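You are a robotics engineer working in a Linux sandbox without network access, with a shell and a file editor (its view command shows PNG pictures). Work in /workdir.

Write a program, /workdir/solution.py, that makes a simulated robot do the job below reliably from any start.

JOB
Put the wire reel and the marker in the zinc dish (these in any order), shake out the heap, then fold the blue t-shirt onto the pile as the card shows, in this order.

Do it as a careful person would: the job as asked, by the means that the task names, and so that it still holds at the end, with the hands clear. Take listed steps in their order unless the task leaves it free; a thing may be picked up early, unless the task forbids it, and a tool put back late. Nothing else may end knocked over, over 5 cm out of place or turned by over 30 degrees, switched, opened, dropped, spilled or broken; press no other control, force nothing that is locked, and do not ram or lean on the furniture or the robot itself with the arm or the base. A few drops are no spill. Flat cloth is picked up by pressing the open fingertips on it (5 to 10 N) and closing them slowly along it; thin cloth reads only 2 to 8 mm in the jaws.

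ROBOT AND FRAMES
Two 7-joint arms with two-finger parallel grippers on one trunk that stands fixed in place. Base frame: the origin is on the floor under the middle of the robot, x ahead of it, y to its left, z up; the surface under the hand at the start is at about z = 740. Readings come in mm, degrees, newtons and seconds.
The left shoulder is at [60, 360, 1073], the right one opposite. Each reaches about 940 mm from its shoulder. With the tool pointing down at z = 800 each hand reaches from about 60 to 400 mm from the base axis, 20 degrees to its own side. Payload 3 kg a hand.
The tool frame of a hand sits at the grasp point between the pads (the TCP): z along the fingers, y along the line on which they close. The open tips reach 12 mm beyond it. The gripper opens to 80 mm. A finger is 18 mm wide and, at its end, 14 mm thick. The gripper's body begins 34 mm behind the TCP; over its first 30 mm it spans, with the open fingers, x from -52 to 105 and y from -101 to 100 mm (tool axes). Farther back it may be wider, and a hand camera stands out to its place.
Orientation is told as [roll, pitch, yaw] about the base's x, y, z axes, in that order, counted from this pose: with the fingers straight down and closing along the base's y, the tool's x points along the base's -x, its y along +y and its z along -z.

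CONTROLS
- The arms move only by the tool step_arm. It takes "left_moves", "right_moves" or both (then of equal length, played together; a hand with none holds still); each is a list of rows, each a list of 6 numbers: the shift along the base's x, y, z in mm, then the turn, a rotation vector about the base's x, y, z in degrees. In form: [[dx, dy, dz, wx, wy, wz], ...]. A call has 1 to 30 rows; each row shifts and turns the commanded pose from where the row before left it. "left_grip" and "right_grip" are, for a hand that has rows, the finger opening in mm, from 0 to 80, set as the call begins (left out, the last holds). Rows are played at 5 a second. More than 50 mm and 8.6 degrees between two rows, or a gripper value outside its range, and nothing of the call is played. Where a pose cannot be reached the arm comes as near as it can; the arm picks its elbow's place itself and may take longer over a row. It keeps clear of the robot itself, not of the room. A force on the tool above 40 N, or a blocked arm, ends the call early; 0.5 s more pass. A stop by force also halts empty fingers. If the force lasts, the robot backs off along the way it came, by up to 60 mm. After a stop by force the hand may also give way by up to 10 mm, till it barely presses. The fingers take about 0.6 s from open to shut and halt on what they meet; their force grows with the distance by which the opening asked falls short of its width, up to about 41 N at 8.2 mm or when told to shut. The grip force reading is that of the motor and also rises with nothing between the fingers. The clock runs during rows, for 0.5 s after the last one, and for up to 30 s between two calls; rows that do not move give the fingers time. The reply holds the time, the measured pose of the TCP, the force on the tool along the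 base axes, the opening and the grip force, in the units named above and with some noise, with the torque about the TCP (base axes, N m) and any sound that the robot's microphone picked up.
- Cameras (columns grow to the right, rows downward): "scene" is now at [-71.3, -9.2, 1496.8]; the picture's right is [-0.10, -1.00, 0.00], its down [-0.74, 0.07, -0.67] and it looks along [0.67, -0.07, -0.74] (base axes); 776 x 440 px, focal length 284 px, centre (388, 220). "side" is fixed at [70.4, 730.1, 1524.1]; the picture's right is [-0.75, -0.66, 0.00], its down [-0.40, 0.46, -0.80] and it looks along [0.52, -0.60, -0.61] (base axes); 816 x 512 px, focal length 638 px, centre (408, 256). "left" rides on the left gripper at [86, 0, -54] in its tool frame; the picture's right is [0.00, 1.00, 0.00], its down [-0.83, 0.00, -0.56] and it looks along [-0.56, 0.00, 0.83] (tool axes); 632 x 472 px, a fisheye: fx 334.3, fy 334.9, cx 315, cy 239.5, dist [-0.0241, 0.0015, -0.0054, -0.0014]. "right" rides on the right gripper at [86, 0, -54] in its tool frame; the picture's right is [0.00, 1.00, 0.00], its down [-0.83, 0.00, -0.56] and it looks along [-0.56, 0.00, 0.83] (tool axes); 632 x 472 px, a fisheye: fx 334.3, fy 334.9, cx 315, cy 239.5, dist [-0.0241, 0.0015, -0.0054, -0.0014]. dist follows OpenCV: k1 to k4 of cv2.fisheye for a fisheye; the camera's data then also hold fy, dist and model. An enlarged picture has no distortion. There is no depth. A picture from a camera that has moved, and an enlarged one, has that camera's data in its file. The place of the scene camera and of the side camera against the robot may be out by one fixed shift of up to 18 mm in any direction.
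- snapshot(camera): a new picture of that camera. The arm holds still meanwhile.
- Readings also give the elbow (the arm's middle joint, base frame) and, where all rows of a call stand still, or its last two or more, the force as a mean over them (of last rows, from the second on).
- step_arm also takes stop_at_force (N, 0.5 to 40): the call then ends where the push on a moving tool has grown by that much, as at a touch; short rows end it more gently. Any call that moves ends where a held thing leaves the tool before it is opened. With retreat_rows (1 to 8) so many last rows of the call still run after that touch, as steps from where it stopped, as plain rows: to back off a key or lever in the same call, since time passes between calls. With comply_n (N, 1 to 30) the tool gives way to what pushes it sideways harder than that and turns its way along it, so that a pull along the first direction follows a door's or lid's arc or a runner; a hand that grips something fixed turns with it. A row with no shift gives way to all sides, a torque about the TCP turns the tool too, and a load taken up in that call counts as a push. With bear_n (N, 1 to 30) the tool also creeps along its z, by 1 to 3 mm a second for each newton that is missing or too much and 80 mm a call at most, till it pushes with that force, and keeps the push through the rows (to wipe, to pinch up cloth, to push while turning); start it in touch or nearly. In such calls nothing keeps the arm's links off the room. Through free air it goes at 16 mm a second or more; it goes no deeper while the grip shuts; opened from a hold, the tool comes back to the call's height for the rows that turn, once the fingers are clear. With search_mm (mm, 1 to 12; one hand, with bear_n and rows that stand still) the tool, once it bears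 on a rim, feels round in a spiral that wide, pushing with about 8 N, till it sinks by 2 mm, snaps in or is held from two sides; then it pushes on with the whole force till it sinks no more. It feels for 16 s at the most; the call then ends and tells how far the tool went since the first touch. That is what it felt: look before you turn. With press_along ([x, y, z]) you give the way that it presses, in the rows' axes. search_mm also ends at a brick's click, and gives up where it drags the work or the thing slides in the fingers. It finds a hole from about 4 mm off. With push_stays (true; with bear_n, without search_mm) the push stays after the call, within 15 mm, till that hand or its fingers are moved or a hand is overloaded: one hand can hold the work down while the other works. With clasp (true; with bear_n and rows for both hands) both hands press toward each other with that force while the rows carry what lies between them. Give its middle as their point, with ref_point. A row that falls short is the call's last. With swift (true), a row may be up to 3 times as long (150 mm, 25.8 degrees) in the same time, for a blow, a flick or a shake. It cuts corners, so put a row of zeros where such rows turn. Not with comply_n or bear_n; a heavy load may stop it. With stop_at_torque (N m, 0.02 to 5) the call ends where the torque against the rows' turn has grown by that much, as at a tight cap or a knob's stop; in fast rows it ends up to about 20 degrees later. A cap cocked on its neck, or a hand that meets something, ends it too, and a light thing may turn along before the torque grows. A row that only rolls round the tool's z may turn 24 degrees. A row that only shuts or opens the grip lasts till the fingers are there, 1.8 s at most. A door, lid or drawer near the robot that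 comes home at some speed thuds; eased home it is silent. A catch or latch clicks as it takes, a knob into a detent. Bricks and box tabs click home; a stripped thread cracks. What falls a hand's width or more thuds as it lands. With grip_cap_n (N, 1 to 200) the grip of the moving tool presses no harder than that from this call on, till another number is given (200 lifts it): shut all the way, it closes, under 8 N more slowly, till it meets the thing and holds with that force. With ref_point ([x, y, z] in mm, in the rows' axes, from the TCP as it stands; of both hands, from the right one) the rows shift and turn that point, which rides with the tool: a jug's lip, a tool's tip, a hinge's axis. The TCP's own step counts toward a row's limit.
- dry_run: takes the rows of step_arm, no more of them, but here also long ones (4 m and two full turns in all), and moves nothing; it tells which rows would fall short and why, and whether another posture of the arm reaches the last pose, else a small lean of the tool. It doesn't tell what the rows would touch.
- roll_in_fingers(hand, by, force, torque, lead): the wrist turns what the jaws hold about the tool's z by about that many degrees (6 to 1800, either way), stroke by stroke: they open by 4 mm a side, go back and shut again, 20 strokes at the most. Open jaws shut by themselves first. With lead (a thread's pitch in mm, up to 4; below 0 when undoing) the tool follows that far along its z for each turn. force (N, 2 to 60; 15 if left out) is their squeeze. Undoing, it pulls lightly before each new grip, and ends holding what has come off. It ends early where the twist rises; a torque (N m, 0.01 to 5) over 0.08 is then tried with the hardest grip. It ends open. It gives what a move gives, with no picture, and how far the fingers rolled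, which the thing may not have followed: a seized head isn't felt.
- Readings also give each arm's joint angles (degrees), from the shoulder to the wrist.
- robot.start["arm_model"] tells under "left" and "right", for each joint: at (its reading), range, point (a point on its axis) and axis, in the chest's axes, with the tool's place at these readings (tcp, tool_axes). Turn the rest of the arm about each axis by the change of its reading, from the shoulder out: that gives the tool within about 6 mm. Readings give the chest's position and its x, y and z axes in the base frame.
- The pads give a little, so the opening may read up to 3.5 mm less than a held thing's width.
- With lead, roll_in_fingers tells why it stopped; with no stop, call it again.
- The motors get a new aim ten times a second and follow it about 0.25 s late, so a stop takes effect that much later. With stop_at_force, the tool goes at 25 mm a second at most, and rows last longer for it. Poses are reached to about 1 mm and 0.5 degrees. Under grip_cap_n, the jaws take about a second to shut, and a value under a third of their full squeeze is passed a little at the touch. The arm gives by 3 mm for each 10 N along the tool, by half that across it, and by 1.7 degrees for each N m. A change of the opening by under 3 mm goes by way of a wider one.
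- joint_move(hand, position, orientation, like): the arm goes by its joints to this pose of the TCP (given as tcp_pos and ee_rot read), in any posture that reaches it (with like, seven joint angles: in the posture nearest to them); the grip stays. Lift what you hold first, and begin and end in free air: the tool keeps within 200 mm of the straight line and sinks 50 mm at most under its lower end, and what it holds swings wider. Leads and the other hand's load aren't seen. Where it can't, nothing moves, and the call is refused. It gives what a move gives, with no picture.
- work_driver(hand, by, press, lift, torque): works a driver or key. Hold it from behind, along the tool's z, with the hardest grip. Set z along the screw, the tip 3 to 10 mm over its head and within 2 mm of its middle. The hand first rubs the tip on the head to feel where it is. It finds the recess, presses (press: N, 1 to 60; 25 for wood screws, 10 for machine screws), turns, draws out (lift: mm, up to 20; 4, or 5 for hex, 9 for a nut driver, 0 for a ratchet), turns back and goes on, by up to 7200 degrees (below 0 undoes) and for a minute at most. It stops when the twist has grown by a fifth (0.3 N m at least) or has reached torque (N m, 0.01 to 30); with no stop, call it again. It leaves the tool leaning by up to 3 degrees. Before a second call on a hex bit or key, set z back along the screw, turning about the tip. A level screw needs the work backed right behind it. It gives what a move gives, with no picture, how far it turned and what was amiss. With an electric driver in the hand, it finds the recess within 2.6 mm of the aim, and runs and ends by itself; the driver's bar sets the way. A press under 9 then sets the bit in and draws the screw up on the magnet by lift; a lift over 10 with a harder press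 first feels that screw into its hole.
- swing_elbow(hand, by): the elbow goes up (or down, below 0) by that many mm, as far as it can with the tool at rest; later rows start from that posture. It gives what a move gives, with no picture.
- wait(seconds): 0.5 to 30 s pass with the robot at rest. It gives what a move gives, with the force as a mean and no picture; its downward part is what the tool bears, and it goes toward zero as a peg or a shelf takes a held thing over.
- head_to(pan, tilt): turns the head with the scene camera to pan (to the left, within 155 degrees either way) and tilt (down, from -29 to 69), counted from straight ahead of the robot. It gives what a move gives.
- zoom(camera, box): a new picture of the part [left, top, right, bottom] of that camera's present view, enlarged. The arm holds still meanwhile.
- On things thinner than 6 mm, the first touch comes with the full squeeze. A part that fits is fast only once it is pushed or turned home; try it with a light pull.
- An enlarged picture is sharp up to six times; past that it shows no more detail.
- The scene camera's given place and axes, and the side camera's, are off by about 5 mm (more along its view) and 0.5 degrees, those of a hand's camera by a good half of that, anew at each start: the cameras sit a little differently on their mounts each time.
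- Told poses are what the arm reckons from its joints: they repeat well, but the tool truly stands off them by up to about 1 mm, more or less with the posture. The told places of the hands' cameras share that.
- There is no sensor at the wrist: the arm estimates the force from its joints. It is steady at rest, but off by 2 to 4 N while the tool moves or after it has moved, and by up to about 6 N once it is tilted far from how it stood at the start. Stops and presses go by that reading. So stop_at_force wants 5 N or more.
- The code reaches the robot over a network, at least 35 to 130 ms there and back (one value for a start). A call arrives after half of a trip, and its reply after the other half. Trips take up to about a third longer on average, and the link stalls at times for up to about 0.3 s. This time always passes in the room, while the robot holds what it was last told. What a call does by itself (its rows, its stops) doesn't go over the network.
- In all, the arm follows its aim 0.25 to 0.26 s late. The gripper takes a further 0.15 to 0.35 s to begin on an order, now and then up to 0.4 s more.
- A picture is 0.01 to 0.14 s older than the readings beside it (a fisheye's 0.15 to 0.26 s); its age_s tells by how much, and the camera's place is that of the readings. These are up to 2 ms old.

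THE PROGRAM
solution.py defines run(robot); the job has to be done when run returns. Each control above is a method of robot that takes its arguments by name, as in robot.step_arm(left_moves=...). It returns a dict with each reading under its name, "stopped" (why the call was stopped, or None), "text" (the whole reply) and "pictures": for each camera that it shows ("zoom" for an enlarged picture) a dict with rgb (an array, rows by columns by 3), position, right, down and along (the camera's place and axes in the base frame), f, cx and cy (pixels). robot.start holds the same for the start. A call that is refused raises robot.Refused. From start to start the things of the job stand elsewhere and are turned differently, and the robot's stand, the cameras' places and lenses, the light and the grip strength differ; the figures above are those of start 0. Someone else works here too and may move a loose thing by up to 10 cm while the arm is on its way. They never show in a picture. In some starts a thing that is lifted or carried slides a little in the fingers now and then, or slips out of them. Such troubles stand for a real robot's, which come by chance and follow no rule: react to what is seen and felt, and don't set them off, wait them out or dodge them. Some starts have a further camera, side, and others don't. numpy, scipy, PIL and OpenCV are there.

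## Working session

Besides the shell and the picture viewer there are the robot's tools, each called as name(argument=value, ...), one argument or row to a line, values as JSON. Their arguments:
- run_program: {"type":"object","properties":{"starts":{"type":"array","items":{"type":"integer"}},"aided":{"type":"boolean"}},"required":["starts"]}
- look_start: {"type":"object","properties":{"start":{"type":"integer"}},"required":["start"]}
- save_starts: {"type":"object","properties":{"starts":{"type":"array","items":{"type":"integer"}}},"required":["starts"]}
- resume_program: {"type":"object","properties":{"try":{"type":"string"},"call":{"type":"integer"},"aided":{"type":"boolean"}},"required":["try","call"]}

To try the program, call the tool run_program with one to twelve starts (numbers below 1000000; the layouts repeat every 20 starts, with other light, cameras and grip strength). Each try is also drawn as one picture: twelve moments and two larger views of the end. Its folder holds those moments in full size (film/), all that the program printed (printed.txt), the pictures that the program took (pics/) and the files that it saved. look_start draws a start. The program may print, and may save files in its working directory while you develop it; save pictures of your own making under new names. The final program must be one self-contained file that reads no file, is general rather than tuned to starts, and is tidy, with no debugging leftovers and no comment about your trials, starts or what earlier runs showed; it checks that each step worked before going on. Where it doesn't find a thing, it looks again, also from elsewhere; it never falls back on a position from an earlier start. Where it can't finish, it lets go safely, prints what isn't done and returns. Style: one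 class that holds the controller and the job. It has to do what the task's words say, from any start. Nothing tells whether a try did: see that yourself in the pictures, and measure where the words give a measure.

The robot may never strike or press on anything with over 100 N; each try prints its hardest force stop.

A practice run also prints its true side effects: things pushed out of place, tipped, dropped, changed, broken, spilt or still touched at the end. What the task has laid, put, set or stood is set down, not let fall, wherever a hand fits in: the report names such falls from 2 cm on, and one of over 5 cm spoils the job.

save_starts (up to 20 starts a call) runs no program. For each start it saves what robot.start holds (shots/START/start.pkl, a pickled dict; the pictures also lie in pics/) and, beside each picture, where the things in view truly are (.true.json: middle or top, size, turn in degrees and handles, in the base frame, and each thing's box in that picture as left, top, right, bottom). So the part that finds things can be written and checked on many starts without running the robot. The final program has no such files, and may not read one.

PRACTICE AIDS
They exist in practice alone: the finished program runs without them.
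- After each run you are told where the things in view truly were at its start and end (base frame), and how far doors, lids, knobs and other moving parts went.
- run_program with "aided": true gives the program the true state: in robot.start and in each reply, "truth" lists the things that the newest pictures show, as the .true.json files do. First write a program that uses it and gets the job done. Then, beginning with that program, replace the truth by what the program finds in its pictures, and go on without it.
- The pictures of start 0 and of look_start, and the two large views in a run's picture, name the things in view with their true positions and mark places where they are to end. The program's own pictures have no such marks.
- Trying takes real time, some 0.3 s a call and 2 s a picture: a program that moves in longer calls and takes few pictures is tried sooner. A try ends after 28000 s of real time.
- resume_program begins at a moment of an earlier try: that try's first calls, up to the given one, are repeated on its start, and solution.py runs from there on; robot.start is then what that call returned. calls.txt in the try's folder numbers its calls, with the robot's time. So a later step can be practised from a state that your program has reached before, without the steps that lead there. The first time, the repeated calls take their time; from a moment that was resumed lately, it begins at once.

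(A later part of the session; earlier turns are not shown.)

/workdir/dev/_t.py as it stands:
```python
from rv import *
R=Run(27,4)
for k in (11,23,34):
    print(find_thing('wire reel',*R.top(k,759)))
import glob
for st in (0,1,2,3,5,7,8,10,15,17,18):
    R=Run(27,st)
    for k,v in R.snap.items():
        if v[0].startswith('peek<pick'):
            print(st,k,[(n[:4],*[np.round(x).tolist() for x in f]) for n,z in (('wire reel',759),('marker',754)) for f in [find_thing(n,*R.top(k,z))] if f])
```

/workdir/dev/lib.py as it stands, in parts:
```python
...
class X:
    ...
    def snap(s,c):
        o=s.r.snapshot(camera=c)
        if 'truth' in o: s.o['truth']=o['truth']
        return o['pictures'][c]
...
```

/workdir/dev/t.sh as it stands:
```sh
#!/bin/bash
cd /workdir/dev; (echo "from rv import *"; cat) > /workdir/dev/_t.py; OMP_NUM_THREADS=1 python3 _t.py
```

run_program(
  starts=[26,29,31,32,33,34,36,39,24,38,30,25],
  aided=true,
)

```text
start 26: the program ran to its end; ended at 354 s after 250 calls; force stops 1, the hardest at 40 N; side effects: none; picture: runs/028_start26/film.png
truly, at the start (base frame, mm): wire reel middle [363.0, 177.0, 754.0], turned 63.0 degrees; odds dish top [763.0, -525.0, 744.0], turned -90.0 degrees; marker middle [487.0, -293.0, 749.0], turned 108.0 degrees; blue t-shirt middle [541.0, -37.0, 784.0], its own corners (two of the hem, then the upper outer ends) [[533.0, 57.0, 743.0], [559.0, -47.0, 742.0], [415.0, 44.0, 752.0], [600.0, 32.0, 741.0]], the middle of its top edge [509.0, -146.0, 744.0], 12% lying open; red towel middle [677.0, 470.0, 760.0], its own corners [[639.0, 465.0, 741.0], [599.0, 400.0, 762.0], [626.0, 426.0, 772.0], [707.0, 592.0, 741.0]], 25% lying open
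truly, at the end (base frame, mm): wire reel middle [789.0, -529.0, 758.0], turned 62.0 degrees; odds dish top [763.0, -525.0, 744.0], turned -90.0 degrees; marker middle [733.0, -529.0, 753.0], turned -90.0 degrees; blue t-shirt middle [448.0, -584.0, 793.0], its own corners (two of the hem, then the upper outer ends) [[579.0, -500.0, 787.0], [578.0, -651.0, 796.0], [500.0, -586.0, 787.0], [512.0, -521.0, 798.0]], the middle of its top edge [626.0, -582.0, 781.0], 28% lying open

start 29: the program ran to its end; ended at 502 s after 332 calls; force stops 7, the hardest at 40 N; side effects: none; picture: runs/028_start29/film.png
truly, at the start (base frame, mm): wire reel middle [401.0, 87.0, 754.0], turned 102.0 degrees; odds dish top [763.0, -625.0, 744.0], turned -90.0 degrees; marker middle [470.0, -398.0, 749.0], turned 102.0 degrees; blue t-shirt middle [496.0, -153.0, 784.0], its own corners (two of the hem, then the upper outer ends) [[503.0, -247.0, 743.0], [477.0, -143.0, 742.0], [621.0, -234.0, 752.0], [436.0, -222.0, 741.0]], the middle of its top edge [527.0, -44.0, 744.0], 12% lying open; red towel middle [677.0, 370.0, 760.0], its own corners [[639.0, 365.0, 741.0], [599.0, 300.0, 762.0], [626.0, 326.0, 772.0], [707.0, 492.0, 741.0]], 25% lying open; bent rod middle [625.0, 532.0, 762.0], turned -88.0 degrees; clamp strap middle [503.0, 539.0, 756.0], turned 2.0 degrees; wing nut middle [426.0, 539.0, 759.0], turned -50.0 degrees
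truly, at the end (base frame, mm): wire reel middle [790.0, -629.0, 758.0], turned 93.0 degrees; odds dish top [763.0, -625.0, 744.0], turned -90.0 degrees; marker middle [734.0, -625.0, 753.0], turned 90.0 degrees; blue t-shirt middle [439.0, -675.0, 793.0], its own corners (two of the hem, then the upper outer ends) [[595.0, -615.0, 804.0], [591.0, -799.0, 787.0], [506.0, -663.0, 787.0], [482.0, -600.0, 797.0]], the middle of its top edge [611.0, -667.0, 781.0], 28% lying open
the shirt slipped out or the hand met something

start 31: the program ran to its end; ended at 324 s after 200 calls; force stops 1, the hardest at 40 N; side effects: none; picture: runs/028_start31/film.png
truly, at the start (base frame, mm): wire reel middle [433.0, 191.0, 754.0], turned 51.0 degrees; odds dish top [763.0, -525.0, 744.0], turned -90.0 degrees; marker middle [488.0, -290.0, 749.0], turned 52.0 degrees; blue t-shirt middle [496.0, -53.0, 784.0], its own corners (two of the hem, then the upper outer ends) [[503.0, -147.0, 743.0], [477.0, -43.0, 742.0], [621.0, -133.0, 752.0], [436.0, -122.0, 741.0]], the middle of its top edge [527.0, 56.0, 744.0], 12% lying open; red towel middle [677.0, 470.0, 760.0], its own corners [[638.0, 465.0, 741.0], [599.0, 400.0, 762.0], [626.0, 427.0, 772.0], [707.0, 593.0, 741.0]], 25% lying open; bent rod middle [624.0, 632.0, 762.0], turned -88.0 degrees
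truly, at the end (base frame, mm): wire reel middle [794.0, -523.0, 758.0], turned 43.0 degrees; odds dish top [763.0, -525.0, 744.0], turned -90.0 degrees; marker middle [740.0, -510.0, 753.0], turned 90.0 degrees; blue t-shirt middle [409.0, -1.0, 757.0], its own corners (two of the hem, then the upper outer ends) [[416.0, 107.0, 783.0], [393.0, 24.0, 802.0], [421.0, -53.0, 767.0], [449.0, 85.0, 763.0]], the middle of its top edge [239.0, -4.0, 720.0], 25% lying open; red towel middle [677.0, 470.0, 760.0], its own corners [[638.0, 465.0, 741.0], [599.0, 400.0, 762.0], [626.0, 427.0, 772.0], [707.0, 593.0, 741.0]], 25% lying open

start 32: the program ran to its end; ended at 451 s after 296 calls; force stops 5, the hardest at 40 N; side effects: none; picture: runs/028_start32/film.png
truly, at the start (base frame, mm): wire reel middle [459.0, 167.0, 754.0], turned 88.0 degrees; odds dish top [763.0, -525.0, 744.0], turned -90.0 degrees; marker middle [354.0, -293.0, 749.0], turned 67.0 degrees; blue t-shirt middle [541.0, -37.0, 784.0], its own corners (two of the hem, then the upper outer ends) [[533.0, 57.0, 743.0], [559.0, -47.0, 742.0], [415.0, 44.0, 752.0], [600.0, 32.0, 741.0]], the middle of its top edge [509.0, -146.0, 744.0], 12% lying open; red towel middle [677.0, 470.0, 760.0], its own corners [[639.0, 465.0, 741.0], [599.0, 400.0, 762.0], [626.0, 426.0, 772.0], [707.0, 592.0, 741.0]], 25% lying open
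truly, at the end (base frame, mm): wire reel middle [793.0, -522.0, 758.0], turned 77.0 degrees; odds dish top [763.0, -525.0, 744.0], turned -90.0 degrees; marker middle [740.0, -525.0, 753.0], turned 90.0 degrees; blue t-shirt middle [456.0, -557.0, 791.0], its own corners (two of the hem, then the upper outer ends) [[591.0, -471.0, 781.0], [573.0, -748.0, 751.0], [517.0, -596.0, 784.0], [481.0, -445.0, 797.0]], the middle of its top edge [635.0, -518.0, 781.0], 31% lying open

start 33: the program ran to its end; ended at 420 s after 271 calls; force stops 4, the hardest at 40 N; side effects: none; picture: runs/028_start33/film.png
truly, at the start (base frame, mm): wire reel middle [390.0, 163.0, 754.0], turned 55.0 degrees; odds dish top [763.0, -525.0, 744.0], turned -90.0 degrees; marker middle [420.0, -293.0, 749.0], turned 107.0 degrees; blue t-shirt middle [496.0, -53.0, 784.0], its own corners (two of the hem, then the upper outer ends) [[503.0, -147.0, 743.0], [477.0, -43.0, 742.0], [621.0, -133.0, 752.0], [436.0, -122.0, 741.0]], the middle of its top edge [527.0, 56.0, 744.0], 12% lying open; red towel middle [677.0, 470.0, 760.0], its own corners [[638.0, 465.0, 741.0], [599.0, 400.0, 762.0], [626.0, 427.0, 772.0], [707.0, 593.0, 741.0]], 25% lying open
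truly, at the end (base frame, mm): wire reel middle [793.0, -528.0, 758.0], turned 51.0 degrees; odds dish top [763.0, -525.0, 744.0], turned -90.0 degrees; marker middle [736.0, -523.0, 753.0], turned 89.0 degrees; blue t-shirt middle [442.0, -549.0, 792.0], its own corners (two of the hem, then the upper outer ends) [[588.0, -465.0, 783.0], [578.0, -725.0, 755.0], [508.0, -587.0, 785.0], [455.0, -440.0, 794.0]], the middle of its top edge [630.0, -525.0, 781.0], 30% lying open

start 34: the program ran to its end; ended at 462 s after 304 calls; force stops 1, the hardest at 40 N; side effects: none; picture: runs/028_start34/film.png
truly, at the start (base frame, mm): wire reel middle [379.0, 191.0, 754.0], turned 63.0 degrees; odds dish top [763.0, -525.0, 744.0], turned -90.0 degrees; marker middle [440.0, -272.0, 749.0], turned 65.0 degrees; blue t-shirt middle [496.0, -53.0, 784.0], its own corners (two of the hem, then the upper outer ends) [[503.0, -147.0, 743.0], [477.0, -43.0, 742.0], [621.0, -134.0, 752.0], [436.0, -122.0, 741.0]], the middle of its top edge [527.0, 56.0, 744.0], 12% lying open; red towel middle [677.0, 470.0, 760.0], its own corners [[639.0, 465.0, 741.0], [599.0, 400.0, 762.0], [626.0, 426.0, 772.0], [707.0, 592.0, 741.0]], 25% lying open; bent rod middle [625.0, 632.0, 762.0], turned -88.0 degrees; clamp strap middle [503.0, 639.0, 756.0], turned 2.0 degrees; wing nut middle [426.0, 639.0, 759.0], turned -50.0 degrees
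truly, at the end (base frame, mm): wire reel middle [791.0, -528.0, 758.0], turned 59.0 degrees; odds dish top [762.0, -525.0, 744.0], turned -90.0 degrees; marker middle [735.0, -521.0, 753.0], turned 90.0 degrees; blue t-shirt middle [449.0, -568.0, 790.0], its own corners (two of the hem, then the upper outer ends) [[570.0, -398.0, 772.0], [565.0, -736.0, 749.0], [531.0, -582.0, 787.0], [529.0, -529.0, 789.0]], the middle of its top edge [630.0, -594.0, 781.0], 32% lying open

start 36: the program ran to its end; ended at 355 s after 247 calls; force stops 3, the hardest at 40 N; side effects: none; picture: runs/028_start36/film.png
truly, at the start (base frame, mm): wire reel middle [401.0, 55.0, 754.0], turned 63.0 degrees; odds dish top [763.0, -625.0, 744.0], turned -90.0 degrees; marker middle [476.0, -401.0, 749.0], turned 100.0 degrees; blue t-shirt middle [541.0, -136.0, 784.0], its own corners (two of the hem, then the upper outer ends) [[533.0, -43.0, 743.0], [559.0, -147.0, 742.0], [415.0, -56.0, 752.0], [600.0, -68.0, 741.0]], the middle of its top edge [509.0, -246.0, 744.0], 12% lying open; red towel middle [677.0, 370.0, 760.0], its own corners [[638.0, 365.0, 741.0], [599.0, 300.0, 762.0], [626.0, 327.0, 772.0], [707.0, 493.0, 741.0]], 25% lying open; bent rod middle [624.0, 532.0, 762.0], turned -88.0 degrees; clamp strap middle [503.0, 539.0, 756.0], turned 2.0 degrees; wing nut middle [426.0, 539.0, 759.0], turned -50.0 degrees; bent rod middle [624.0, 614.0, 762.0], turned -92.0 degrees; rod board middle [551.0, 614.0, 749.0], turned -90.0 degrees; clamp strap middle [503.0, 614.0, 756.0], turned -3.0 degrees
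truly, at the end (base frame, mm): wire reel middle [790.0, -626.0, 758.0], turned 58.0 degrees; odds dish top [759.0, -625.0, 744.0], turned -90.0 degrees; marker middle [735.0, -625.0, 753.0], turned 90.0 degrees; blue t-shirt middle [447.0, -675.0, 793.0], its own corners (two of the hem, then the upper outer ends) [[591.0, -614.0, 784.0], [593.0, -778.0, 787.0], [509.0, -674.0, 789.0], [482.0, -608.0, 801.0]], the middle of its top edge [626.0, -674.0, 781.0], 29% lying open

start 39: the program ran to its end; ended at 408 s after 282 calls; force stops 1, the hardest at 40 N; side effects: none; picture: runs/028_start39/film.png
truly, at the start (base frame, mm): wire reel middle [455.0, 153.0, 754.0], turned 82.0 degrees; odds dish top [765.0, -510.0, 744.0], turned -90.0 degrees; marker middle [390.0, -286.0, 749.0], turned 77.0 degrees; blue t-shirt middle [496.0, -53.0, 784.0], its own corners (two of the hem, then the upper outer ends) [[503.0, -147.0, 743.0], [477.0, -43.0, 742.0], [621.0, -133.0, 752.0], [436.0, -122.0, 741.0]], the middle of its top edge [527.0, 56.0, 744.0], 12% lying open; red towel middle [677.0, 470.0, 760.0], its own corners [[638.0, 465.0, 741.0], [599.0, 400.0, 762.0], [626.0, 427.0, 772.0], [707.0, 593.0, 741.0]], 25% lying open
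truly, at the end (base frame, mm): wire reel middle [784.0, -515.0, 758.0], turned 77.0 degrees; odds dish top [762.0, -510.0, 744.0], turned -90.0 degrees; marker middle [728.0, -510.0, 753.0], turned 90.0 degrees; blue t-shirt middle [435.0, -579.0, 795.0], its own corners (two of the hem, then the upper outer ends) [[588.0, -526.0, 797.0], [561.0, -643.0, 788.0], [497.0, -591.0, 805.0], [453.0, -443.0, 780.0]], the middle of its top edge [611.0, -566.0, 781.0], 26% lying open

start 24: the program ran to its end; ended at 282 s after 166 calls; force stops 1, the hardest at 78 N; side effects: work shirt is still touched; picture: runs/028_start24/film.png
truly, at the start (base frame, mm): wire reel middle [457.0, -32.0, 754.0], turned 98.0 degrees; odds dish top [763.0, -725.0, 744.0], turned -90.0 degrees; marker middle [430.0, -502.0, 749.0], turned 76.0 degrees; blue t-shirt middle [496.0, -253.0, 784.0], its own corners (two of the hem, then the upper outer ends) [[503.0, -347.0, 743.0], [477.0, -243.0, 742.0], [621.0, -333.0, 752.0], [436.0, -322.0, 741.0]], the middle of its top edge [527.0, -144.0, 744.0], 12% lying open; red towel middle [677.0, 270.0, 760.0], its own corners [[638.0, 265.0, 741.0], [599.0, 200.0, 762.0], [626.0, 227.0, 772.0], [707.0, 393.0, 741.0]], 25% lying open
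truly, at the end (base frame, mm): wire reel middle [789.0, -728.0, 758.0], turned 86.0 degrees; odds dish top [763.0, -725.0, 744.0], turned -90.0 degrees; marker middle [734.0, -724.0, 753.0], turned -90.0 degrees; blue t-shirt middle [484.0, -71.0, 752.0], its own corners (two of the hem, then the upper outer ends) [[444.0, 66.0, 767.0], [792.0, -155.0, 763.0], [418.0, -166.0, 745.0], [458.0, 14.0, 755.0]], the middle of its top edge [234.0, -64.0, 718.0], 41% lying open; red towel middle [677.0, 270.0, 760.0], its own corners [[638.0, 265.0, 741.0], [599.0, 200.0, 762.0], [626.0, 226.0, 771.0], [707.0, 393.0, 741.0]], 25% lying open

start 38: the program ran to its end; ended at 484 s after 331 calls; force stops 11, the hardest at 52 N; side effects: shirt pile was pushed out of place; picture: runs/028_start38/film.png
truly, at the start (base frame, mm): wire reel middle [386.0, 72.0, 754.0], turned 49.0 degrees; odds dish top [763.0, -625.0, 744.0], turned -90.0 degrees; marker middle [469.0, -392.0, 749.0], turned 72.0 degrees; blue t-shirt middle [541.0, -137.0, 784.0], its own corners (two of the hem, then the upper outer ends) [[533.0, -43.0, 743.0], [559.0, -147.0, 742.0], [415.0, -56.0, 752.0], [600.0, -68.0, 741.0]], the middle of its top edge [509.0, -246.0, 744.0], 12% lying open; red towel middle [677.0, 370.0, 760.0], its own corners [[639.0, 365.0, 741.0], [599.0, 300.0, 762.0], [626.0, 326.0, 772.0], [707.0, 492.0, 741.0]], 25% lying open
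truly, at the end (base frame, mm): wire reel middle [790.0, -630.0, 768.0], turned 0.0 degrees; odds dish top [758.0, -625.0, 744.0], turned -90.0 degrees; marker middle [724.0, -635.0, 753.0], turned -90.0 degrees; blue t-shirt middle [433.0, -662.0, 791.0], its own corners (two of the hem, then the upper outer ends) [[566.0, -535.0, 781.0], [555.0, -800.0, 753.0], [490.0, -680.0, 789.0], [479.0, -610.0, 784.0]], the middle of its top edge [607.0, -677.0, 781.0], 30% lying open

start 30: the program ran to its end; ended at 369 s after 246 calls; force stops 3, the hardest at 40 N; side effects: none; picture: runs/028_start30/film.png
truly, at the start (base frame, mm): wire reel middle [439.0, 192.0, 754.0], turned 117.0 degrees; odds dish top [763.0, -525.0, 744.0], turned -90.0 degrees; marker middle [451.0, -275.0, 749.0], turned 87.0 degrees; blue t-shirt middle [541.0, -36.0, 784.0], its own corners (two of the hem, then the upper outer ends) [[533.0, 57.0, 743.0], [559.0, -47.0, 742.0], [415.0, 44.0, 752.0], [600.0, 32.0, 741.0]], the middle of its top edge [509.0, -146.0, 744.0], 12% lying open; red towel middle [677.0, 470.0, 760.0], its own corners [[638.0, 465.0, 741.0], [599.0, 400.0, 762.0], [626.0, 427.0, 772.0], [707.0, 593.0, 741.0]], 25% lying open
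truly, at the end (base frame, mm): wire reel middle [789.0, -534.0, 758.0], turned 114.0 degrees; odds dish top [763.0, -525.0, 744.0], turned -90.0 degrees; marker middle [735.0, -533.0, 753.0], turned 89.0 degrees; blue t-shirt middle [456.0, -580.0, 793.0], its own corners (two of the hem, then the upper outer ends) [[612.0, -487.0, 790.0], [561.0, -714.0, 796.0], [543.0, -611.0, 787.0], [465.0, -488.0, 795.0]], the middle of its top edge [627.0, -561.0, 784.0], 29% lying open

start 25: the program ran to its end; ended at 402 s after 267 calls; force stops 0; side effects: none; picture: runs/028_start25/film.png
truly, at the start (base frame, mm): wire reel middle [431.0, 153.0, 754.0], turned 69.0 degrees; odds dish top [763.0, -525.0, 744.0], turned -90.0 degrees; marker middle [397.0, -280.0, 749.0], turned 59.0 degrees; blue t-shirt middle [541.0, -36.0, 784.0], its own corners (two of the hem, then the upper outer ends) [[533.0, 57.0, 743.0], [559.0, -47.0, 742.0], [415.0, 44.0, 752.0], [600.0, 32.0, 741.0]], the middle of its top edge [509.0, -146.0, 744.0], 12% lying open; red towel middle [677.0, 470.0, 760.0], its own corners [[638.0, 465.0, 741.0], [599.0, 400.0, 762.0], [626.0, 427.0, 772.0], [707.0, 593.0, 741.0]], 25% lying open; bent rod middle [624.0, 632.0, 762.0], turned -88.0 degrees
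truly, at the end (base frame, mm): wire reel middle [785.0, -526.0, 758.0], turned 69.0 degrees; odds dish top [762.0, -525.0, 744.0], turned -90.0 degrees; marker middle [730.0, -525.0, 753.0], turned 90.0 degrees; blue t-shirt middle [426.0, -579.0, 794.0], its own corners (two of the hem, then the upper outer ends) [[573.0, -523.0, 788.0], [551.0, -655.0, 790.0], [403.0, -635.0, 788.0], [476.0, -512.0, 804.0]], the middle of its top edge [604.0, -580.0, 781.0], 28% lying open
```

```bash
cd /workdir/runs; for s in 26 29 31 32 33 34 36 39 24 38 30 25; do echo "== $s $(grep '^#' 028_start$s/log.txt | tail -1 | cut -d' ' -f1-2)"; awk '/^#/{t=$2} /^FLAT|FAILED|TIMEOUT|DONE|   sleeve|excess|corner|draw_in|   hem|packet|   near|   pile/{print t, $0}' 028_start$s/log.txt | cut -c1-190; done
```

```text
== 26 #250 t0.0|3970
t0.0|1955 FLAT [190, 0, -1]
t0.0|1961    sleeve left 263.48 232.74
t0.0|2072    excess 25.84 36.17 [55, 232]
t0.0|2097    excess -5.55 -7.77 [19, 232]
t0.0|2166    sleeve right -255.34 227.81
t0.0|2268    excess 37.85 50 [-64, 227]
t0.0|2293    excess 13.18 8.91 [-14, 228]
t0.0|2311    excess 8.24 0.01 [-5, 228]
t0.0|2380    corner left [207, 604] [232, 650]
t0.0|2529    corner right [-194, 626] [-232, 625]
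t0.0|2671    draw_in right [-136, 280]
t226.7|2801 #159 t226.7|2801 pinch<draw_in 1  r:471,-103,757 F-2,-1,7 w3.4 r[0,0,0] q[10,30,18,136,-30,17,54]
t233.4|2888 #161 t233.4|2888 slip_off<draw_in 1  r:470,-79,765 F-1,-2,0 w18.3 r[0,0,-1] q[11,30,19,134,-28,20,55]
t234.5|2906 #162 t234.5|2906 slip_off<draw_in 3  r:471,-61,854 F1,0,0 w36.3 r[0,0,-1] q[6,17,29,136,-17,30,49]
t0.0|2918    hem [110, 681] [-98, 665]
t0.0|3152    pile [465, -584] [348, 277] 0.63
t0.0|3155    pile [462, -580] [348, 277] 0.62
t0.0|3189    pile [463, -337] [347, 277] 0.59
t0.0|3195    packet [72, 327] [-80, 330] [132, 130, 132, 132, 134, 132, 130, 126, 114, 0] [-130, -130, -132, -132, -134, -134, -136, -136, -132, 0]
t282.7|3310    near 289.62 338.42 653.04
t0.0|3768    pile [458, -341] [356, 277] 0.01
t0.0|3964    pile [459, -590] [355, 278] 1.0
t0.0|3970 DONE
== 29 #332 t0.0|5614
t115.9|1403 FAILED the shirt slipped out or the hand met something
t0.0|3388 FLAT [176, -10, -2]
t0.0|3395    sleeve left 249.16 237.38
t0.0|3549    excess 32.82 40.45 [67, 237]
t0.0|3567    excess 3.21 0.42 [27, 236]
t0.0|3634    sleeve right -246.86 227.71
t0.0|3797    excess 37.06 41.57 [-71, 227]
t0.0|3836    excess 15.49 -0.07 [-29, 227]
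t0.0|3945    corner left [204, 609] [225, 660]
t0.0|4059    corner right [-223, 639] [-232, 641]
t0.0|4247    draw_in right [-143, 280]
t321.5|4309 #210 t321.5|4309 pinch<draw_in 1  r:454,-126,757 F0,-1,6 w1.8 r[0,0,-2] q[1,29,23,140,-41,16,62]
t323.8|4335 #212 t323.8|4335 slip_off<draw_in 1  r:454,-95,765 F0,0,0 w18.0 r[0,0,-2] q[3,29,25,138,-38,20,63]
t325.0|4348 #213 t325.0|4348 slip_off<draw_in 3  r:455,-77,855 F0,0,-2 w36.0 r[0,0,-2] q[-5,16,39,140,-21,29,53]
t0.0|4357    draw_in left [130, 590]
t335.5|4437 #220 t335.5|4437 pinch<draw_in 1  l:771,64,756 F2,1,7 w2.4 r[0,-2,-2] q[16,66,10,63,-12,50,26]
t342.4|4509 #222 t342.4|4509 slip_off<draw_in 1  l:769,36,763 F1,2,0 w18.3 r[-2,-5,-2] q[18,65,10,64,-13,46,29]
t343.5|4521 #223 t343.5|4521 slip_off<draw_in 3  l:768,18,852 F2,2,-2 w36.3 r[-2,-5,-2] q[19,57,11,66,-12,53,29]
t0.0|4528    draw_in right [-127, 580]
t356.0|4659 #230 t356.0|4659 pinch<draw_in 1  r:754,-121,758 F-3,-1,7 w5.4 r[0,-1,-2] q[4,60,20,76,-24,47,32]
t358.3|4686 #232 t358.3|4686 slip_off<draw_in 1  r:754,-94,763 F-2,-1,-1 w18.0 r[0,0,-2] q[7,62,20,72,-23,51,34]
t359.6|4700 #233 t359.6|4700 slip_off<draw_in 3  r:754,-76,853 F-1,1,-1 w36.0 r[0,0,-2] q[8,54,21,72,-20,58,34]
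t0.0|4710    hem [107, 674] [-101, 670]
t0.0|4900    pile [450, -675] [341, 272] 0.59
t0.0|4904    pile [450, -672] [340, 270] 0.0
t0.0|4942    pile [451, -370] [339, 269] 0.79
t0.0|4962    pile [452, -345] [339, 269] 0.78
t0.0|4968    packet [70, 320] [-82, 324] [120, 126, 132, 128, 126, 128, 124, 128, 82, 0] [-136, -134, -138, -140, -138, -138, -138, -134, -122, 0]
t420.7|5040    near 282.2 331.93 639.13
t0.0|5472    pile [440, -362] [345, 298] -0.74
t0.0|5609    pile [447, -689] [344, 297] 0.31
t0.0|5614 DONE
== 31 #200 t324.0|3994
t0.0|2812 FLAT [198, 2, -3]
t0.0|2819    sleeve left 262.74 249.15
t0.0|2927    excess 41.62 50 [54, 249]
t0.0|2954    excess -1.92 -2.69 [4, 248]
t0.0|3029    sleeve right -262.17 228.66
t0.0|3119    excess 45.11 50 [-55, 228]
t0.0|3139    excess 12.75 17.85 [-5, 228]
t0.0|3160    excess 3.53 4.95 [12, 228]
t0.0|3298    corner left [148, 671] [228, 653]
t0.0|3497    corner right [-212, 620] [-231, 618]
t0.0|3621    draw_in left [152, 120]
t301.1|3693 #186 t301.1|3693 pinch<draw_in 1  l:324,111,759 F1,0,8 w2.8 r[0,0,-3] q[26,20,8,157,-40,4,71]
t303.6|3731 #188 t303.6|3731 slip_off<draw_in 1  l:322,83,766 F1,0,0 w17.7 r[0,0,-3] q[24,19,15,155,-35,8,70]
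t304.8|3746 #189 t304.8|3746 slip_off<draw_in 3  l:322,64,856 F0,-1,0 w35.6 r[0,0,-3] q[8,1,40,157,-1,22,46]
t0.0|3752    hem [108, 670] [-100, 672]
t319.7|3941 FAILED the shirt slipped out or the hand met something
t324.0|3994 TIMEOUT
== 32 #296 t0.0|5378
t0.0|2648 FLAT [197, 6, -1]
t0.0|2654    sleeve left 254.92 232.51
t0.0|2757    excess 49.53 50 [62, 233]
t0.0|2785    excess 0.84 1.18 [13, 233]
t0.0|2855    sleeve right -239.05 229.09
t0.0|3027    excess 45.58 40.97 [-78, 229]
t0.0|3052    excess 10.14 -0.13 [-37, 229]
t0.0|3189    corner left [207, 597] [225, 657]
t0.0|3437    corner right [-204, 618] [-229, 622]
t0.0|3598    draw_in left [153, 170]
t278.8|3719 #174 t278.8|3719 pinch<draw_in 1  l:369,120,759 F-1,-1,7 w6.6 r[0,0,-1] q[19,21,11,153,-34,8,62]
t280.9|3753 #176 t280.9|3753 slip_off<draw_in 1  l:368,87,766 F0,0,0 w17.6 r[0,0,-1] q[20,22,15,150,-30,11,63]
t282.0|3768 #177 t282.0|3768 slip_off<draw_in 3  l:368,69,856 F-1,0,-3 w35.5 r[0,0,-1] q[9,5,33,152,-7,24,47]
t0.0|3779    draw_in left [132, 610]
t295.5|3898 #184 t295.5|3898 pinch<draw_in 1  l:812,91,759 F-2,1,7 w6.9 r[0,-10,-1] q[16,68,7,60,-14,43,26]
t298.0|3953 #186 t298.0|3953 slip_off<draw_in 1  l:810,61,761 F1,-1,-2 w18.4 r[-4,-11,0] q[16,69,9,59,-12,41,26]
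t299.2|3978 #187 t299.2|3978 slip_off<draw_in 3  l:809,42,852 F0,-1,-2 w36.4 r[-4,-11,0] q[17,60,10,62,-11,47,27]
t0.0|3986    draw_in right [-133, 280]
t312.8|4102 #194 t312.8|4102 pinch<draw_in 1  r:477,-94,757 F2,2,7 w5.0 r[0,0,-1] q[14,30,15,135,-26,18,52]
t314.7|4139 #196 t314.7|4139 slip_off<draw_in 1  r:477,-73,766 F3,0,0 w17.7 r[0,0,-1] q[14,30,17,133,-24,20,53]
t316.4|4167 #197 t316.4|4167 slip_off<draw_in 3  r:478,-55,856 F2,1,-1 w35.7 r[0,0,-1] q[10,18,25,134,-14,31,47]
t0.0|4175    hem [84, 677] [-124, 657]
t0.0|4477    pile [468, -579] [342, 272] 0.73
t0.0|4481    pile [467, -576] [341, 272] 1.04
t0.0|4522    pile [468, -346] [341, 271] 0.87
t0.0|4528    packet [57, 355] [-109, 344] [98, 126, 136, 136, 128, 126, 112, 112, 110, 96] [-118, -144, -146, -148, -154, -158, -160, -164, -158, -68]
t376.2|4713    near 297.22 359.46 681.68
t0.0|5143    pile [481, -358] [361, 343] 4.25
t0.0|5372    pile [477, -576] [363, 323] 2.73
t0.0|5378 DONE
== 33 #271 t0.0|4985
t0.0|2707 FLAT [170, -2, -1]
t0.0|2714    sleeve left 251.79 240.18
t0.0|2834    excess 43.25 45.24 [64, 239]
t0.0|2861    excess 6.3 0.05 [19, 239]
t0.0|2941    sleeve right -257.06 228.19
t0.0|3060    excess 29.29 41.01 [-59, 228]
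t0.0|3089    excess 6.69 9.37 [-18, 228]
t0.0|3111    excess 3.15 4.41 [-9, 228]
t0.0|3253    corner left [218, 601] [229, 655]
t0.0|3390    corner right [-186, 649] [-229, 646]
t0.0|3574    draw_in left [137, 610]
t275.3|3633 #173 t275.3|3633 pinch<draw_in 1  l:783,92,758 F-1,0,7 w4.7 r[0,-5,-1] q[10,65,16,65,-21,48,30]
t278.9|3687 #175 t278.9|3687 slip_off<draw_in 1  l:783,55,764 F-1,1,2 w17.6 r[-2,-5,0] q[13,67,16,62,-20,48,31]
t280.1|3707 #176 t280.1|3707 slip_off<draw_in 3  l:782,38,853 F-1,0,1 w35.9 r[-2,-5,0] q[14,58,17,63,-18,55,31]
t0.0|3718    hem [93, 661] [-115, 659]
t0.0|3940    pile [450, -558] [340, 271] -1.14
t0.0|3944    pile [448, -557] [341, 269] -1.15
t0.0|3994    pile [451, -340] [340, 271] -1.13
t0.0|4001    packet [64, 337] [-90, 339] [108, 130, 126, 130, 126, 120, 122, 122, 124, 0] [-120, -124, -128, -132, -136, -142, -146, -150, -146, 0]
t340.1|4205    near 281.19 347.65 653.84
t0.0|4810    pile [452, -353] [356, 300] -1.33
t0.0|4979    pile [458, -567] [355, 295] 1.89
t0.0|4985 DONE
== 34 #304 t0.0|5130
t0.0|2559 FLAT [179, -7, -1]
t0.0|2565    sleeve left 257.31 226.87
t0.0|2673    excess 28.16 39.43 [59, 226]
t0.0|2697    excess 6.01 8.41 [19, 226]
t0.0|2715    excess 2.62 3.67 [11, 226]
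t0.0|2774    sleeve right -243.1 229.82
t0.0|2921    excess 36.74 41.51 [-74, 229]
t0.0|2944    excess 11.2 -1.19 [-32, 229]
t0.0|3017    corner left [174, 662] [229, 645]
t0.0|3196    corner right [-230, 618] [-232, 637]
t0.0|3351    draw_in left [135, 280]
t275.7|3460 #176 t275.7|3460 pinch<draw_in 1  l:462,88,758 F2,-1,7 w7.2 r[-1,0,-1] q[27,28,5,138,-9,14,40]
t279.6|3514 #178 t279.6|3514 slip_off<draw_in 1  l:461,64,765 F0,0,-1 w16.1 r[0,0,-1] q[29,28,6,135,-9,18,42]
t280.8|3530 #179 t280.8|3530 slip_off<draw_in 3  l:461,46,855 F1,-1,1 w35.8 r[0,0,-1] q[29,15,9,136,-6,30,41]
t0.0|3537    draw_in right [-135, 280]
t289.1|3586 #186 t289.1|3586 pinch<draw_in 1  r:458,-113,757 F0,0,7 w0.0 r[0,0,-1] q[5,29,21,139,-36,16,60]
t297.1|3715 #189 t297.1|3715 pinch<draw_in 1  r:457,-120,757 F-2,0,9 w2.5 r[0,0,-1] q[4,29,20,140,-36,16,58]
t299.3|3745 #191 t299.3|3745 slip_off<draw_in 1  r:457,-95,766 F1,1,0 w18.5 r[0,0,0] q[6,28,22,138,-34,19,59]
t300.5|3760 #192 t300.5|3760 slip_off<draw_in 3  r:457,-78,855 F1,1,0 w36.5 r[0,0,-1] q[-2,15,35,140,-18,29,49]
t0.0|3772    draw_in right [-130, 580]
t313.9|3911 #199 t313.9|3911 pinch<draw_in 1  r:757,-110,757 F0,-1,7 w5.3 r[0,0,-1] q[7,61,18,73,-21,49,31]
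t316.3|3954 #201 t316.3|3954 slip_off<draw_in 1  r:757,-82,764 F0,0,0 w18.0 r[0,0,-1] q[10,62,17,69,-20,52,32]
t317.5|3969 #202 t317.5|3969 slip_off<draw_in 3  r:757,-64,854 F0,1,0 w36.0 r[0,0,-1] q[11,54,19,69,-18,59,33]
t0.0|3977    draw_in right [-131, 240]
t331.1|4116 #210 t331.1|4116 pinch<draw_in 1  r:417,-106,757 F0,-1,8 w4.6 r[0,0,-1] q[8,26,20,144,-40,14,66]
t333.2|4155 #212 t333.2|4155 slip_off<draw_in 1  r:417,-88,766 F0,0,0 w18.0 r[0,0,-1] q[7,26,23,143,-37,16,65]
t334.4|4174 #213 t334.4|4174 slip_off<draw_in 3  r:417,-70,855 F1,1,0 w36.0 r[0,0,-1] q[-3,12,40,145,-17,26,52]
t0.0|4190    hem [106, 667] [-102, 663]
t0.0|4365    pile [455, -564] [339, 269] -0.61
t0.0|4368    pile [454, -561] [337, 268] -0.56
t0.0|4399    pile [458, -345] [337, 268] -0.59
t0.0|4405    packet [92, 347] [-102, 338] [126, 144, 142, 146, 146, 144, 144, 140, 138, 0] [-132, -136, -138, -142, -144, -148, -150, -150, -144, 0]
t385.2|4521    near 289.51 352.58 667.09
t0.0|5006    pile [464, -345] [366, 313] -0.79
t0.0|5123    pile [465, -565] [363, 307] -1.5
t0.0|5130 DONE
== 36 #247 t0.0|4100
t0.0|1909 FLAT [187, -21, -2]
t0.0|1915    sleeve left 270.26 229.11
t0.0|2025    excess 24.18 33.85 [47, 229]
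t0.0|2054    excess 4.96 6.94 [13, 229]
t0.0|2136    sleeve right -274.9 227.52
t0.0|2253    excess 28.5 39.9 [-41, 227]
t0.0|2279    excess 9.86 13.81 [-1, 227]
t0.0|2297    excess 3.0 4.19 [13, 227]
t0.0|2453    corner left [159, 660] [222, 654]
t0.0|2616    corner right [-229, 612] [-236, 630]
t0.0|2756    draw_in left [134, 260]
t219.4|2823 #151 t219.4|2823 pinch<draw_in 1  l:452,68,757 F-1,3,7 w1.7 r[-1,0,-2] q[15,30,17,136,-28,17,55]
t221.5|2861 #153 t221.5|2861 slip_off<draw_in 1  l:450,46,765 F0,2,0 w17.7 r[0,0,-2] q[17,30,18,134,-27,20,56]
t222.7|2880 #154 t222.7|2880 slip_off<draw_in 3  l:450,29,855 F-1,1,1 w35.7 r[0,0,-2] q[12,18,27,135,-16,31,50]
t0.0|2897    hem [96, 668] [-112, 667]
t0.0|3159    pile [463, -680] [341, 272] 0.63
t0.0|3162    pile [462, -679] [339, 270] 0.66
t0.0|3195    pile [462, -361] [339, 269] 0.73
t0.0|3201    packet [77, 334] [-89, 331] [140, 138, 132, 130, 128, 132, 132, 132, 134, 0] [-132, -138, -140, -144, -144, -146, -144, -144, -140, 0]
t271.7|3338    near 292.51 342.37 659.88
t0.0|3812    pile [452, -373] [347, 288] -1.59
t0.0|4093    pile [458, -681] [346, 288] -1.29
t0.0|4100 DONE
== 39 #282 t0.0|4998
t0.0|2711 FLAT [183, 7, -1]
t0.0|2720    sleeve left 231.37 228.49
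t0.0|2837    excess 40.11 42.27 [87, 228]
t0.0|2864    excess 10.63 -0.44 [44, 228]
t0.0|2933    sleeve right -238.92 250.48
t0.0|3066    excess 47.94 41.61 [-79, 250]
t0.0|3102    excess 27.3 0.29 [-37, 251]
t0.0|3173    corner left [223, 600] [232, 655]
t0.0|3378    corner right [-191, 634] [-231, 633]
t0.0|3558    draw_in right [-150, 240]
t277.6|3628 #187 t277.6|3628 pinch<draw_in 1  r:422,-112,757 F0,0,6 w2.6 r[0,-1,-2] q[18,25,11,146,-27,10,56]
t280.1|3669 #189 t280.1|3669 slip_off<draw_in 1  r:422,-76,766 F-1,0,0 w17.6 r[0,0,-2] q[19,25,15,142,-24,15,57]
t281.3|3688 #190 t281.3|3688 slip_off<draw_in 3  r:423,-57,855 F-1,1,0 w35.5 r[0,0,-2] q[13,12,25,143,-11,27,50]
t0.0|3698    hem [94, 666] [-114, 674]
t0.0|4154    pile [452, -576] [342, 272] -1.14
t0.0|4157    pile [451, -574] [342, 272] -0.99
t0.0|4186    pile [454, -351] [341, 271] -1.28
t0.0|4193    packet [72, 328] [-80, 336] [130, 126, 128, 132, 134, 132, 126, 124, 114, 0] [-124, -128, -126, -128, -130, -132, -134, -136, -134, 0]
t339.9|4365    near 283.87 342.27 651.13
t0.0|4846    pile [448, -360] [359, 277] -1.78
t0.0|4993    pile [450, -584] [357, 278] 0.94
t0.0|4998 DONE
== 24 #166 t281.4|3910
t0.0|2995 FLAT [189, -62, -4]
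t0.0|3005    sleeve left 246.24 230.13
t0.0|3177    excess 39.8 39.64 [69, 230]
t0.0|3204    excess 4.6 -0.48 [29, 229]
t0.0|3324    sleeve right -249.92 252.63
t0.0|3477    excess 26.8 37.52 [-66, 252]
t0.0|3506    excess 7.0 2.51 [-29, 252]
t0.0|3578    corner left [220, 616] [233, 664]
t260.7|3730 FAILED the shirt slipped out or the hand met something
t281.4|3910 TIMEOUT
== 38 #331 t0.0|4926
t0.0|1863 FLAT [185, 10, 1]
t0.0|1869    sleeve left 250.12 229.66
t0.0|2003    excess 38.75 42.12 [68, 229]
t0.0|2028    excess 10.91 -0.58 [25, 229]
t0.0|2078    sleeve right -263.07 228.51
t0.0|2175    excess 37.35 50 [-52, 228]
t0.0|2207    excess 11.7 16.38 [-2, 228]
t0.0|2229    excess 4.14 5.8 [14, 229]
t0.0|2352    corner left [200, 658] [227, 645]
t0.0|2494    corner right [-207, 632] [-234, 633]
t0.0|2616    draw_in left [150, 280]
t244.1|2726 #163 t244.1|2726 pinch<draw_in 1  l:463,129,757 F0,1,7 w4.3 r[0,0,1] q[16,27,11,141,-21,14,46]
t251.4|2826 #165 t251.4|2826 slip_off<draw_in 1  l:463,91,765 F2,0,-1 w18.3 r[0,0,1] q[19,27,12,138,-19,17,49]
t252.6|2847 #166 t252.6|2847 slip_off<draw_in 3  l:464,73,855 F0,0,1 w36.3 r[0,0,1] q[15,14,20,138,-10,28,44]
t0.0|2860    draw_in right [-146, 270]
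t264.2|2990 #173 t264.2|2990 pinch<draw_in 1  r:459,-95,757 F-1,-2,7 w3.5 r[0,0,1] q[10,29,18,137,-32,16,56]
t270.9|3097 #175 t270.9|3097 slip_off<draw_in 1  r:458,-62,765 F-2,0,0 w18.3 r[0,0,1] q[12,30,20,134,-29,20,57]
t272.1|3117 #176 t272.1|3117 slip_off<draw_in 3  r:457,-44,855 F0,0,2 w36.3 r[0,0,1] q[6,17,30,136,-17,30,49]
t0.0|3129    draw_in left [149, 120]
t285.9|3250 #184 t285.9|3250 pinch<draw_in 1  l:303,124,757 F2,0,7 w4.3 r[0,0,1] q[30,19,3,160,-44,2,79]
t288.3|3282 #186 t288.3|3282 slip_off<draw_in 1  l:303,99,766 F2,-1,0 w17.9 r[0,0,1] q[27,18,10,158,-39,5,77]
t290.2|3303 #187 t290.2|3303 slip_off<draw_in 3  l:305,81,857 F2,0,1 w35.9 r[0,0,1] q[9,-3,41,161,6,21,45]
t0.0|3309    draw_in left [134, 580]
t299.2|3364 #194 t299.2|3364 pinch<draw_in 1  l:765,117,757 F1,-3,7 w2.0 r[0,0,1] q[12,61,9,72,-11,48,25]
t301.5|3396 #196 t301.5|3396 slip_off<draw_in 1  l:764,86,764 F1,1,1 w17.9 r[0,0,1] q[15,63,9,67,-10,52,27]
t302.7|3411 #197 t302.7|3411 slip_off<draw_in 3  l:765,68,853 F2,-1,0 w36.3 r[0,0,1] q[16,54,10,68,-9,59,28]
t0.0|3420    hem [98, 661] [-110, 660]
t0.0|3607    pile [453, -665] [341, 270] 0.0
t0.0|3610    pile [452, -665] [339, 270] 0.0
t0.0|3651    pile [453, -348] [342, 270] 0.0
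t0.0|3656    packet [93, 339] [-105, 326] [116, 140, 136, 132, 136, 138, 140, 140, 140, 0] [-132, -140, -142, -146, -150, -150, -152, -154, -116, 0]
t358.3|3847    near 282.5 342.07 649.57
t0.0|4461    pile [443, -359] [357, 322] 0.57
t0.0|4783    pile [514, -629] [377, 239] -90.0
t0.0|4868    pile [516, -625] [381, 240] -90.0
t0.0|4926 FAILED the pile was not found
== 30 #246 t0.0|4040
t0.0|1820 FLAT [205, 1, -1]
t0.0|1829    sleeve left 247.72 226.29
t0.0|1940    excess 42.18 41.94 [70, 226]
t0.0|1968    excess 1.06 0.01 [28, 225]
t0.0|2047    sleeve right -246.74 227.14
t0.0|2148    excess 41.37 40.34 [-70, 227]
t0.0|2171    excess 17.93 0.23 [-29, 227]
t0.0|2244    corner left [213, 600] [217, 647]
t0.0|2436    corner right [-198, 610] [-235, 612]
t0.0|2616    draw_in right [-143, 250]
t224.4|2746 #149 t224.4|2746 pinch<draw_in 1  r:453,-112,757 F0,-3,7 w4.8 r[0,0,-1] q[27,26,4,142,-7,12,38]
t227.7|2798 #151 t227.7|2798 slip_off<draw_in 1  r:453,-81,765 F0,-2,1 w17.9 r[0,0,-1] q[30,26,4,138,-7,16,41]
t229.0|2815 #152 t229.0|2815 slip_off<draw_in 3  r:453,-63,856 F2,0,-1 w35.9 r[0,0,-1] q[30,13,7,139,-3,28,40]
t0.0|2823    hem [108, 665] [-100, 669]
t0.0|3108    pile [463, -581] [341, 274] 0.64
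t0.0|3111    pile [462, -580] [342, 274] 0.69
t0.0|3157    pile [467, -342] [346, 273] 0.61
t0.0|3165    packet [77, 334] [-89, 336] [142, 140, 134, 128, 132, 132, 132, 134, 132, 0] [-142, -138, -138, -138, -142, -144, -146, -142, -144, 0]
t291.7|3331    near 294.63 345.02 664.65
t0.0|3831    pile [470, -347] [367, 289] -0.93
t0.0|4034    pile [471, -586] [368, 283] -0.46
t0.0|4040 DONE
== 25 #267 t0.0|4831
t0.0|2009 FLAT [182, -4, -1]
t0.0|2016    sleeve left 244.53 240.1
t0.0|2209    excess 50.47 40.89 [72, 241]
t0.0|2236    excess 12.18 0.27 [32, 241]
t0.0|2308    sleeve right -241.76 226.37
t0.0|2484    excess 38.63 42.13 [-76, 225]
t0.0|2513    excess 8.23 -0.79 [-33, 226]
t0.0|2579    corner left [160, 659] [222, 654]
t0.0|2790    corner right [-231, 612] [-241, 637]
t0.0|2986    draw_in left [147, 120]
t230.8|3077 #147 t230.8|3077 pinch<draw_in 1  l:304,103,758 F-1,1,9 w6.8 r[0,0,-2] q[26,20,9,158,-47,4,80]
t233.0|3172 #149 t233.0|3172 slip_off<draw_in 1  l:303,79,766 F0,1,0 w18.0 r[0,0,-1] q[24,19,16,156,-41,8,78]
t234.4|3190 #150 t234.4|3190 slip_off<draw_in 3  l:303,61,856 F0,-1,-1 w36.0 r[0,0,-1] q[5,-1,46,159,1,22,49]
t0.0|3204    draw_in left [135, 280]
t247.7|3341 #158 t247.7|3341 pinch<draw_in 1  l:465,87,757 F1,0,7 w5.2 r[0,0,-1] q[16,29,14,136,-24,17,50]
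t250.5|3382 #160 t250.5|3382 slip_off<draw_in 1  l:463,64,765 F0,1,-1 w18.2 r[0,0,-1] q[18,29,15,134,-23,19,52]
t251.7|3396 #161 t251.7|3396 slip_off<draw_in 3  l:463,46,855 F1,-1,-1 w36.2 r[0,0,-1] q[14,17,23,135,-13,30,46]
t0.0|3406    draw_in right [-144, 120]
t264.9|3522 #168 t264.9|3522 pinch<draw_in 1  r:300,-114,758 F-2,1,6 w4.8 r[0,0,-1] q[15,20,16,157,-62,6,94]
t272.7|3618 #170 t272.7|3618 slip_off<draw_in 1  r:300,-93,765 F1,0,0 w18.4 r[0,0,-1] q[13,20,23,156,-54,10,89]
t274.1|3637 #171 t274.1|3637 slip_off<draw_in 3  r:302,-75,854 F-2,1,0 w36.4 r[0,0,-1] q[-12,-4,64,161,10,21,44]
t0.0|3651    draw_in right [-132, 270]
t283.6|3719 #178 t283.6|3719 pinch<draw_in 1  r:450,-106,757 F-1,4,6 w1.8 r[0,0,-2] q[8,28,19,140,-34,16,60]
t286.5|3763 #180 t286.5|3763 slip_off<draw_in 1  r:450,-86,765 F0,1,1 w17.8 r[0,0,-2] q[9,28,21,138,-32,19,60]
t287.7|3780 #181 t287.7|3780 slip_off<draw_in 3  r:451,-68,855 F0,1,0 w35.8 r[0,0,-2] q[2,15,33,140,-18,29,51]
t0.0|3794    hem [97, 666] [-111, 668]
t0.0|4018    pile [453, -575] [341, 270] 1.27
t0.0|4022    pile [453, -573] [340, 271] 1.08
t0.0|4050    pile [454, -348] [340, 270] 1.89
t0.0|4055    packet [70, 335] [-84, 330] [138, 138, 132, 132, 126, 128, 128, 130, 124, 0] [-136, -136, -132, -134, -136, -140, -142, -142, -140, 0]
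t332.9|4181    near 284.21 342.47 651.69
t0.0|4687    pile [447, -356] [358, 285] -1.75
t0.0|4826    pile [447, -586] [360, 282] 0.0
t0.0|4831 DONE
```

```bash
cd /workdir/dev; ./t.sh <<'E'
ims=[]
for st in (26,29,32,33,34,36,39,38,30,25):
    R=Run(28,st)
    ks=[k for k,v in R.snap.items() if v[0].startswith('peek<views')]
    kp=[k for k,v in R.snap.items() if v[0].startswith('peek<run')]
    if kp: ims.append(R.img(kp[-1],(170,600),(-230,170),1.5,750))
    for k in ks[:2]: ims.append(R.img(k,(240,670),(-570,-170),1.5,795))
out(ims,6)
E
```

```text
(no output)
```

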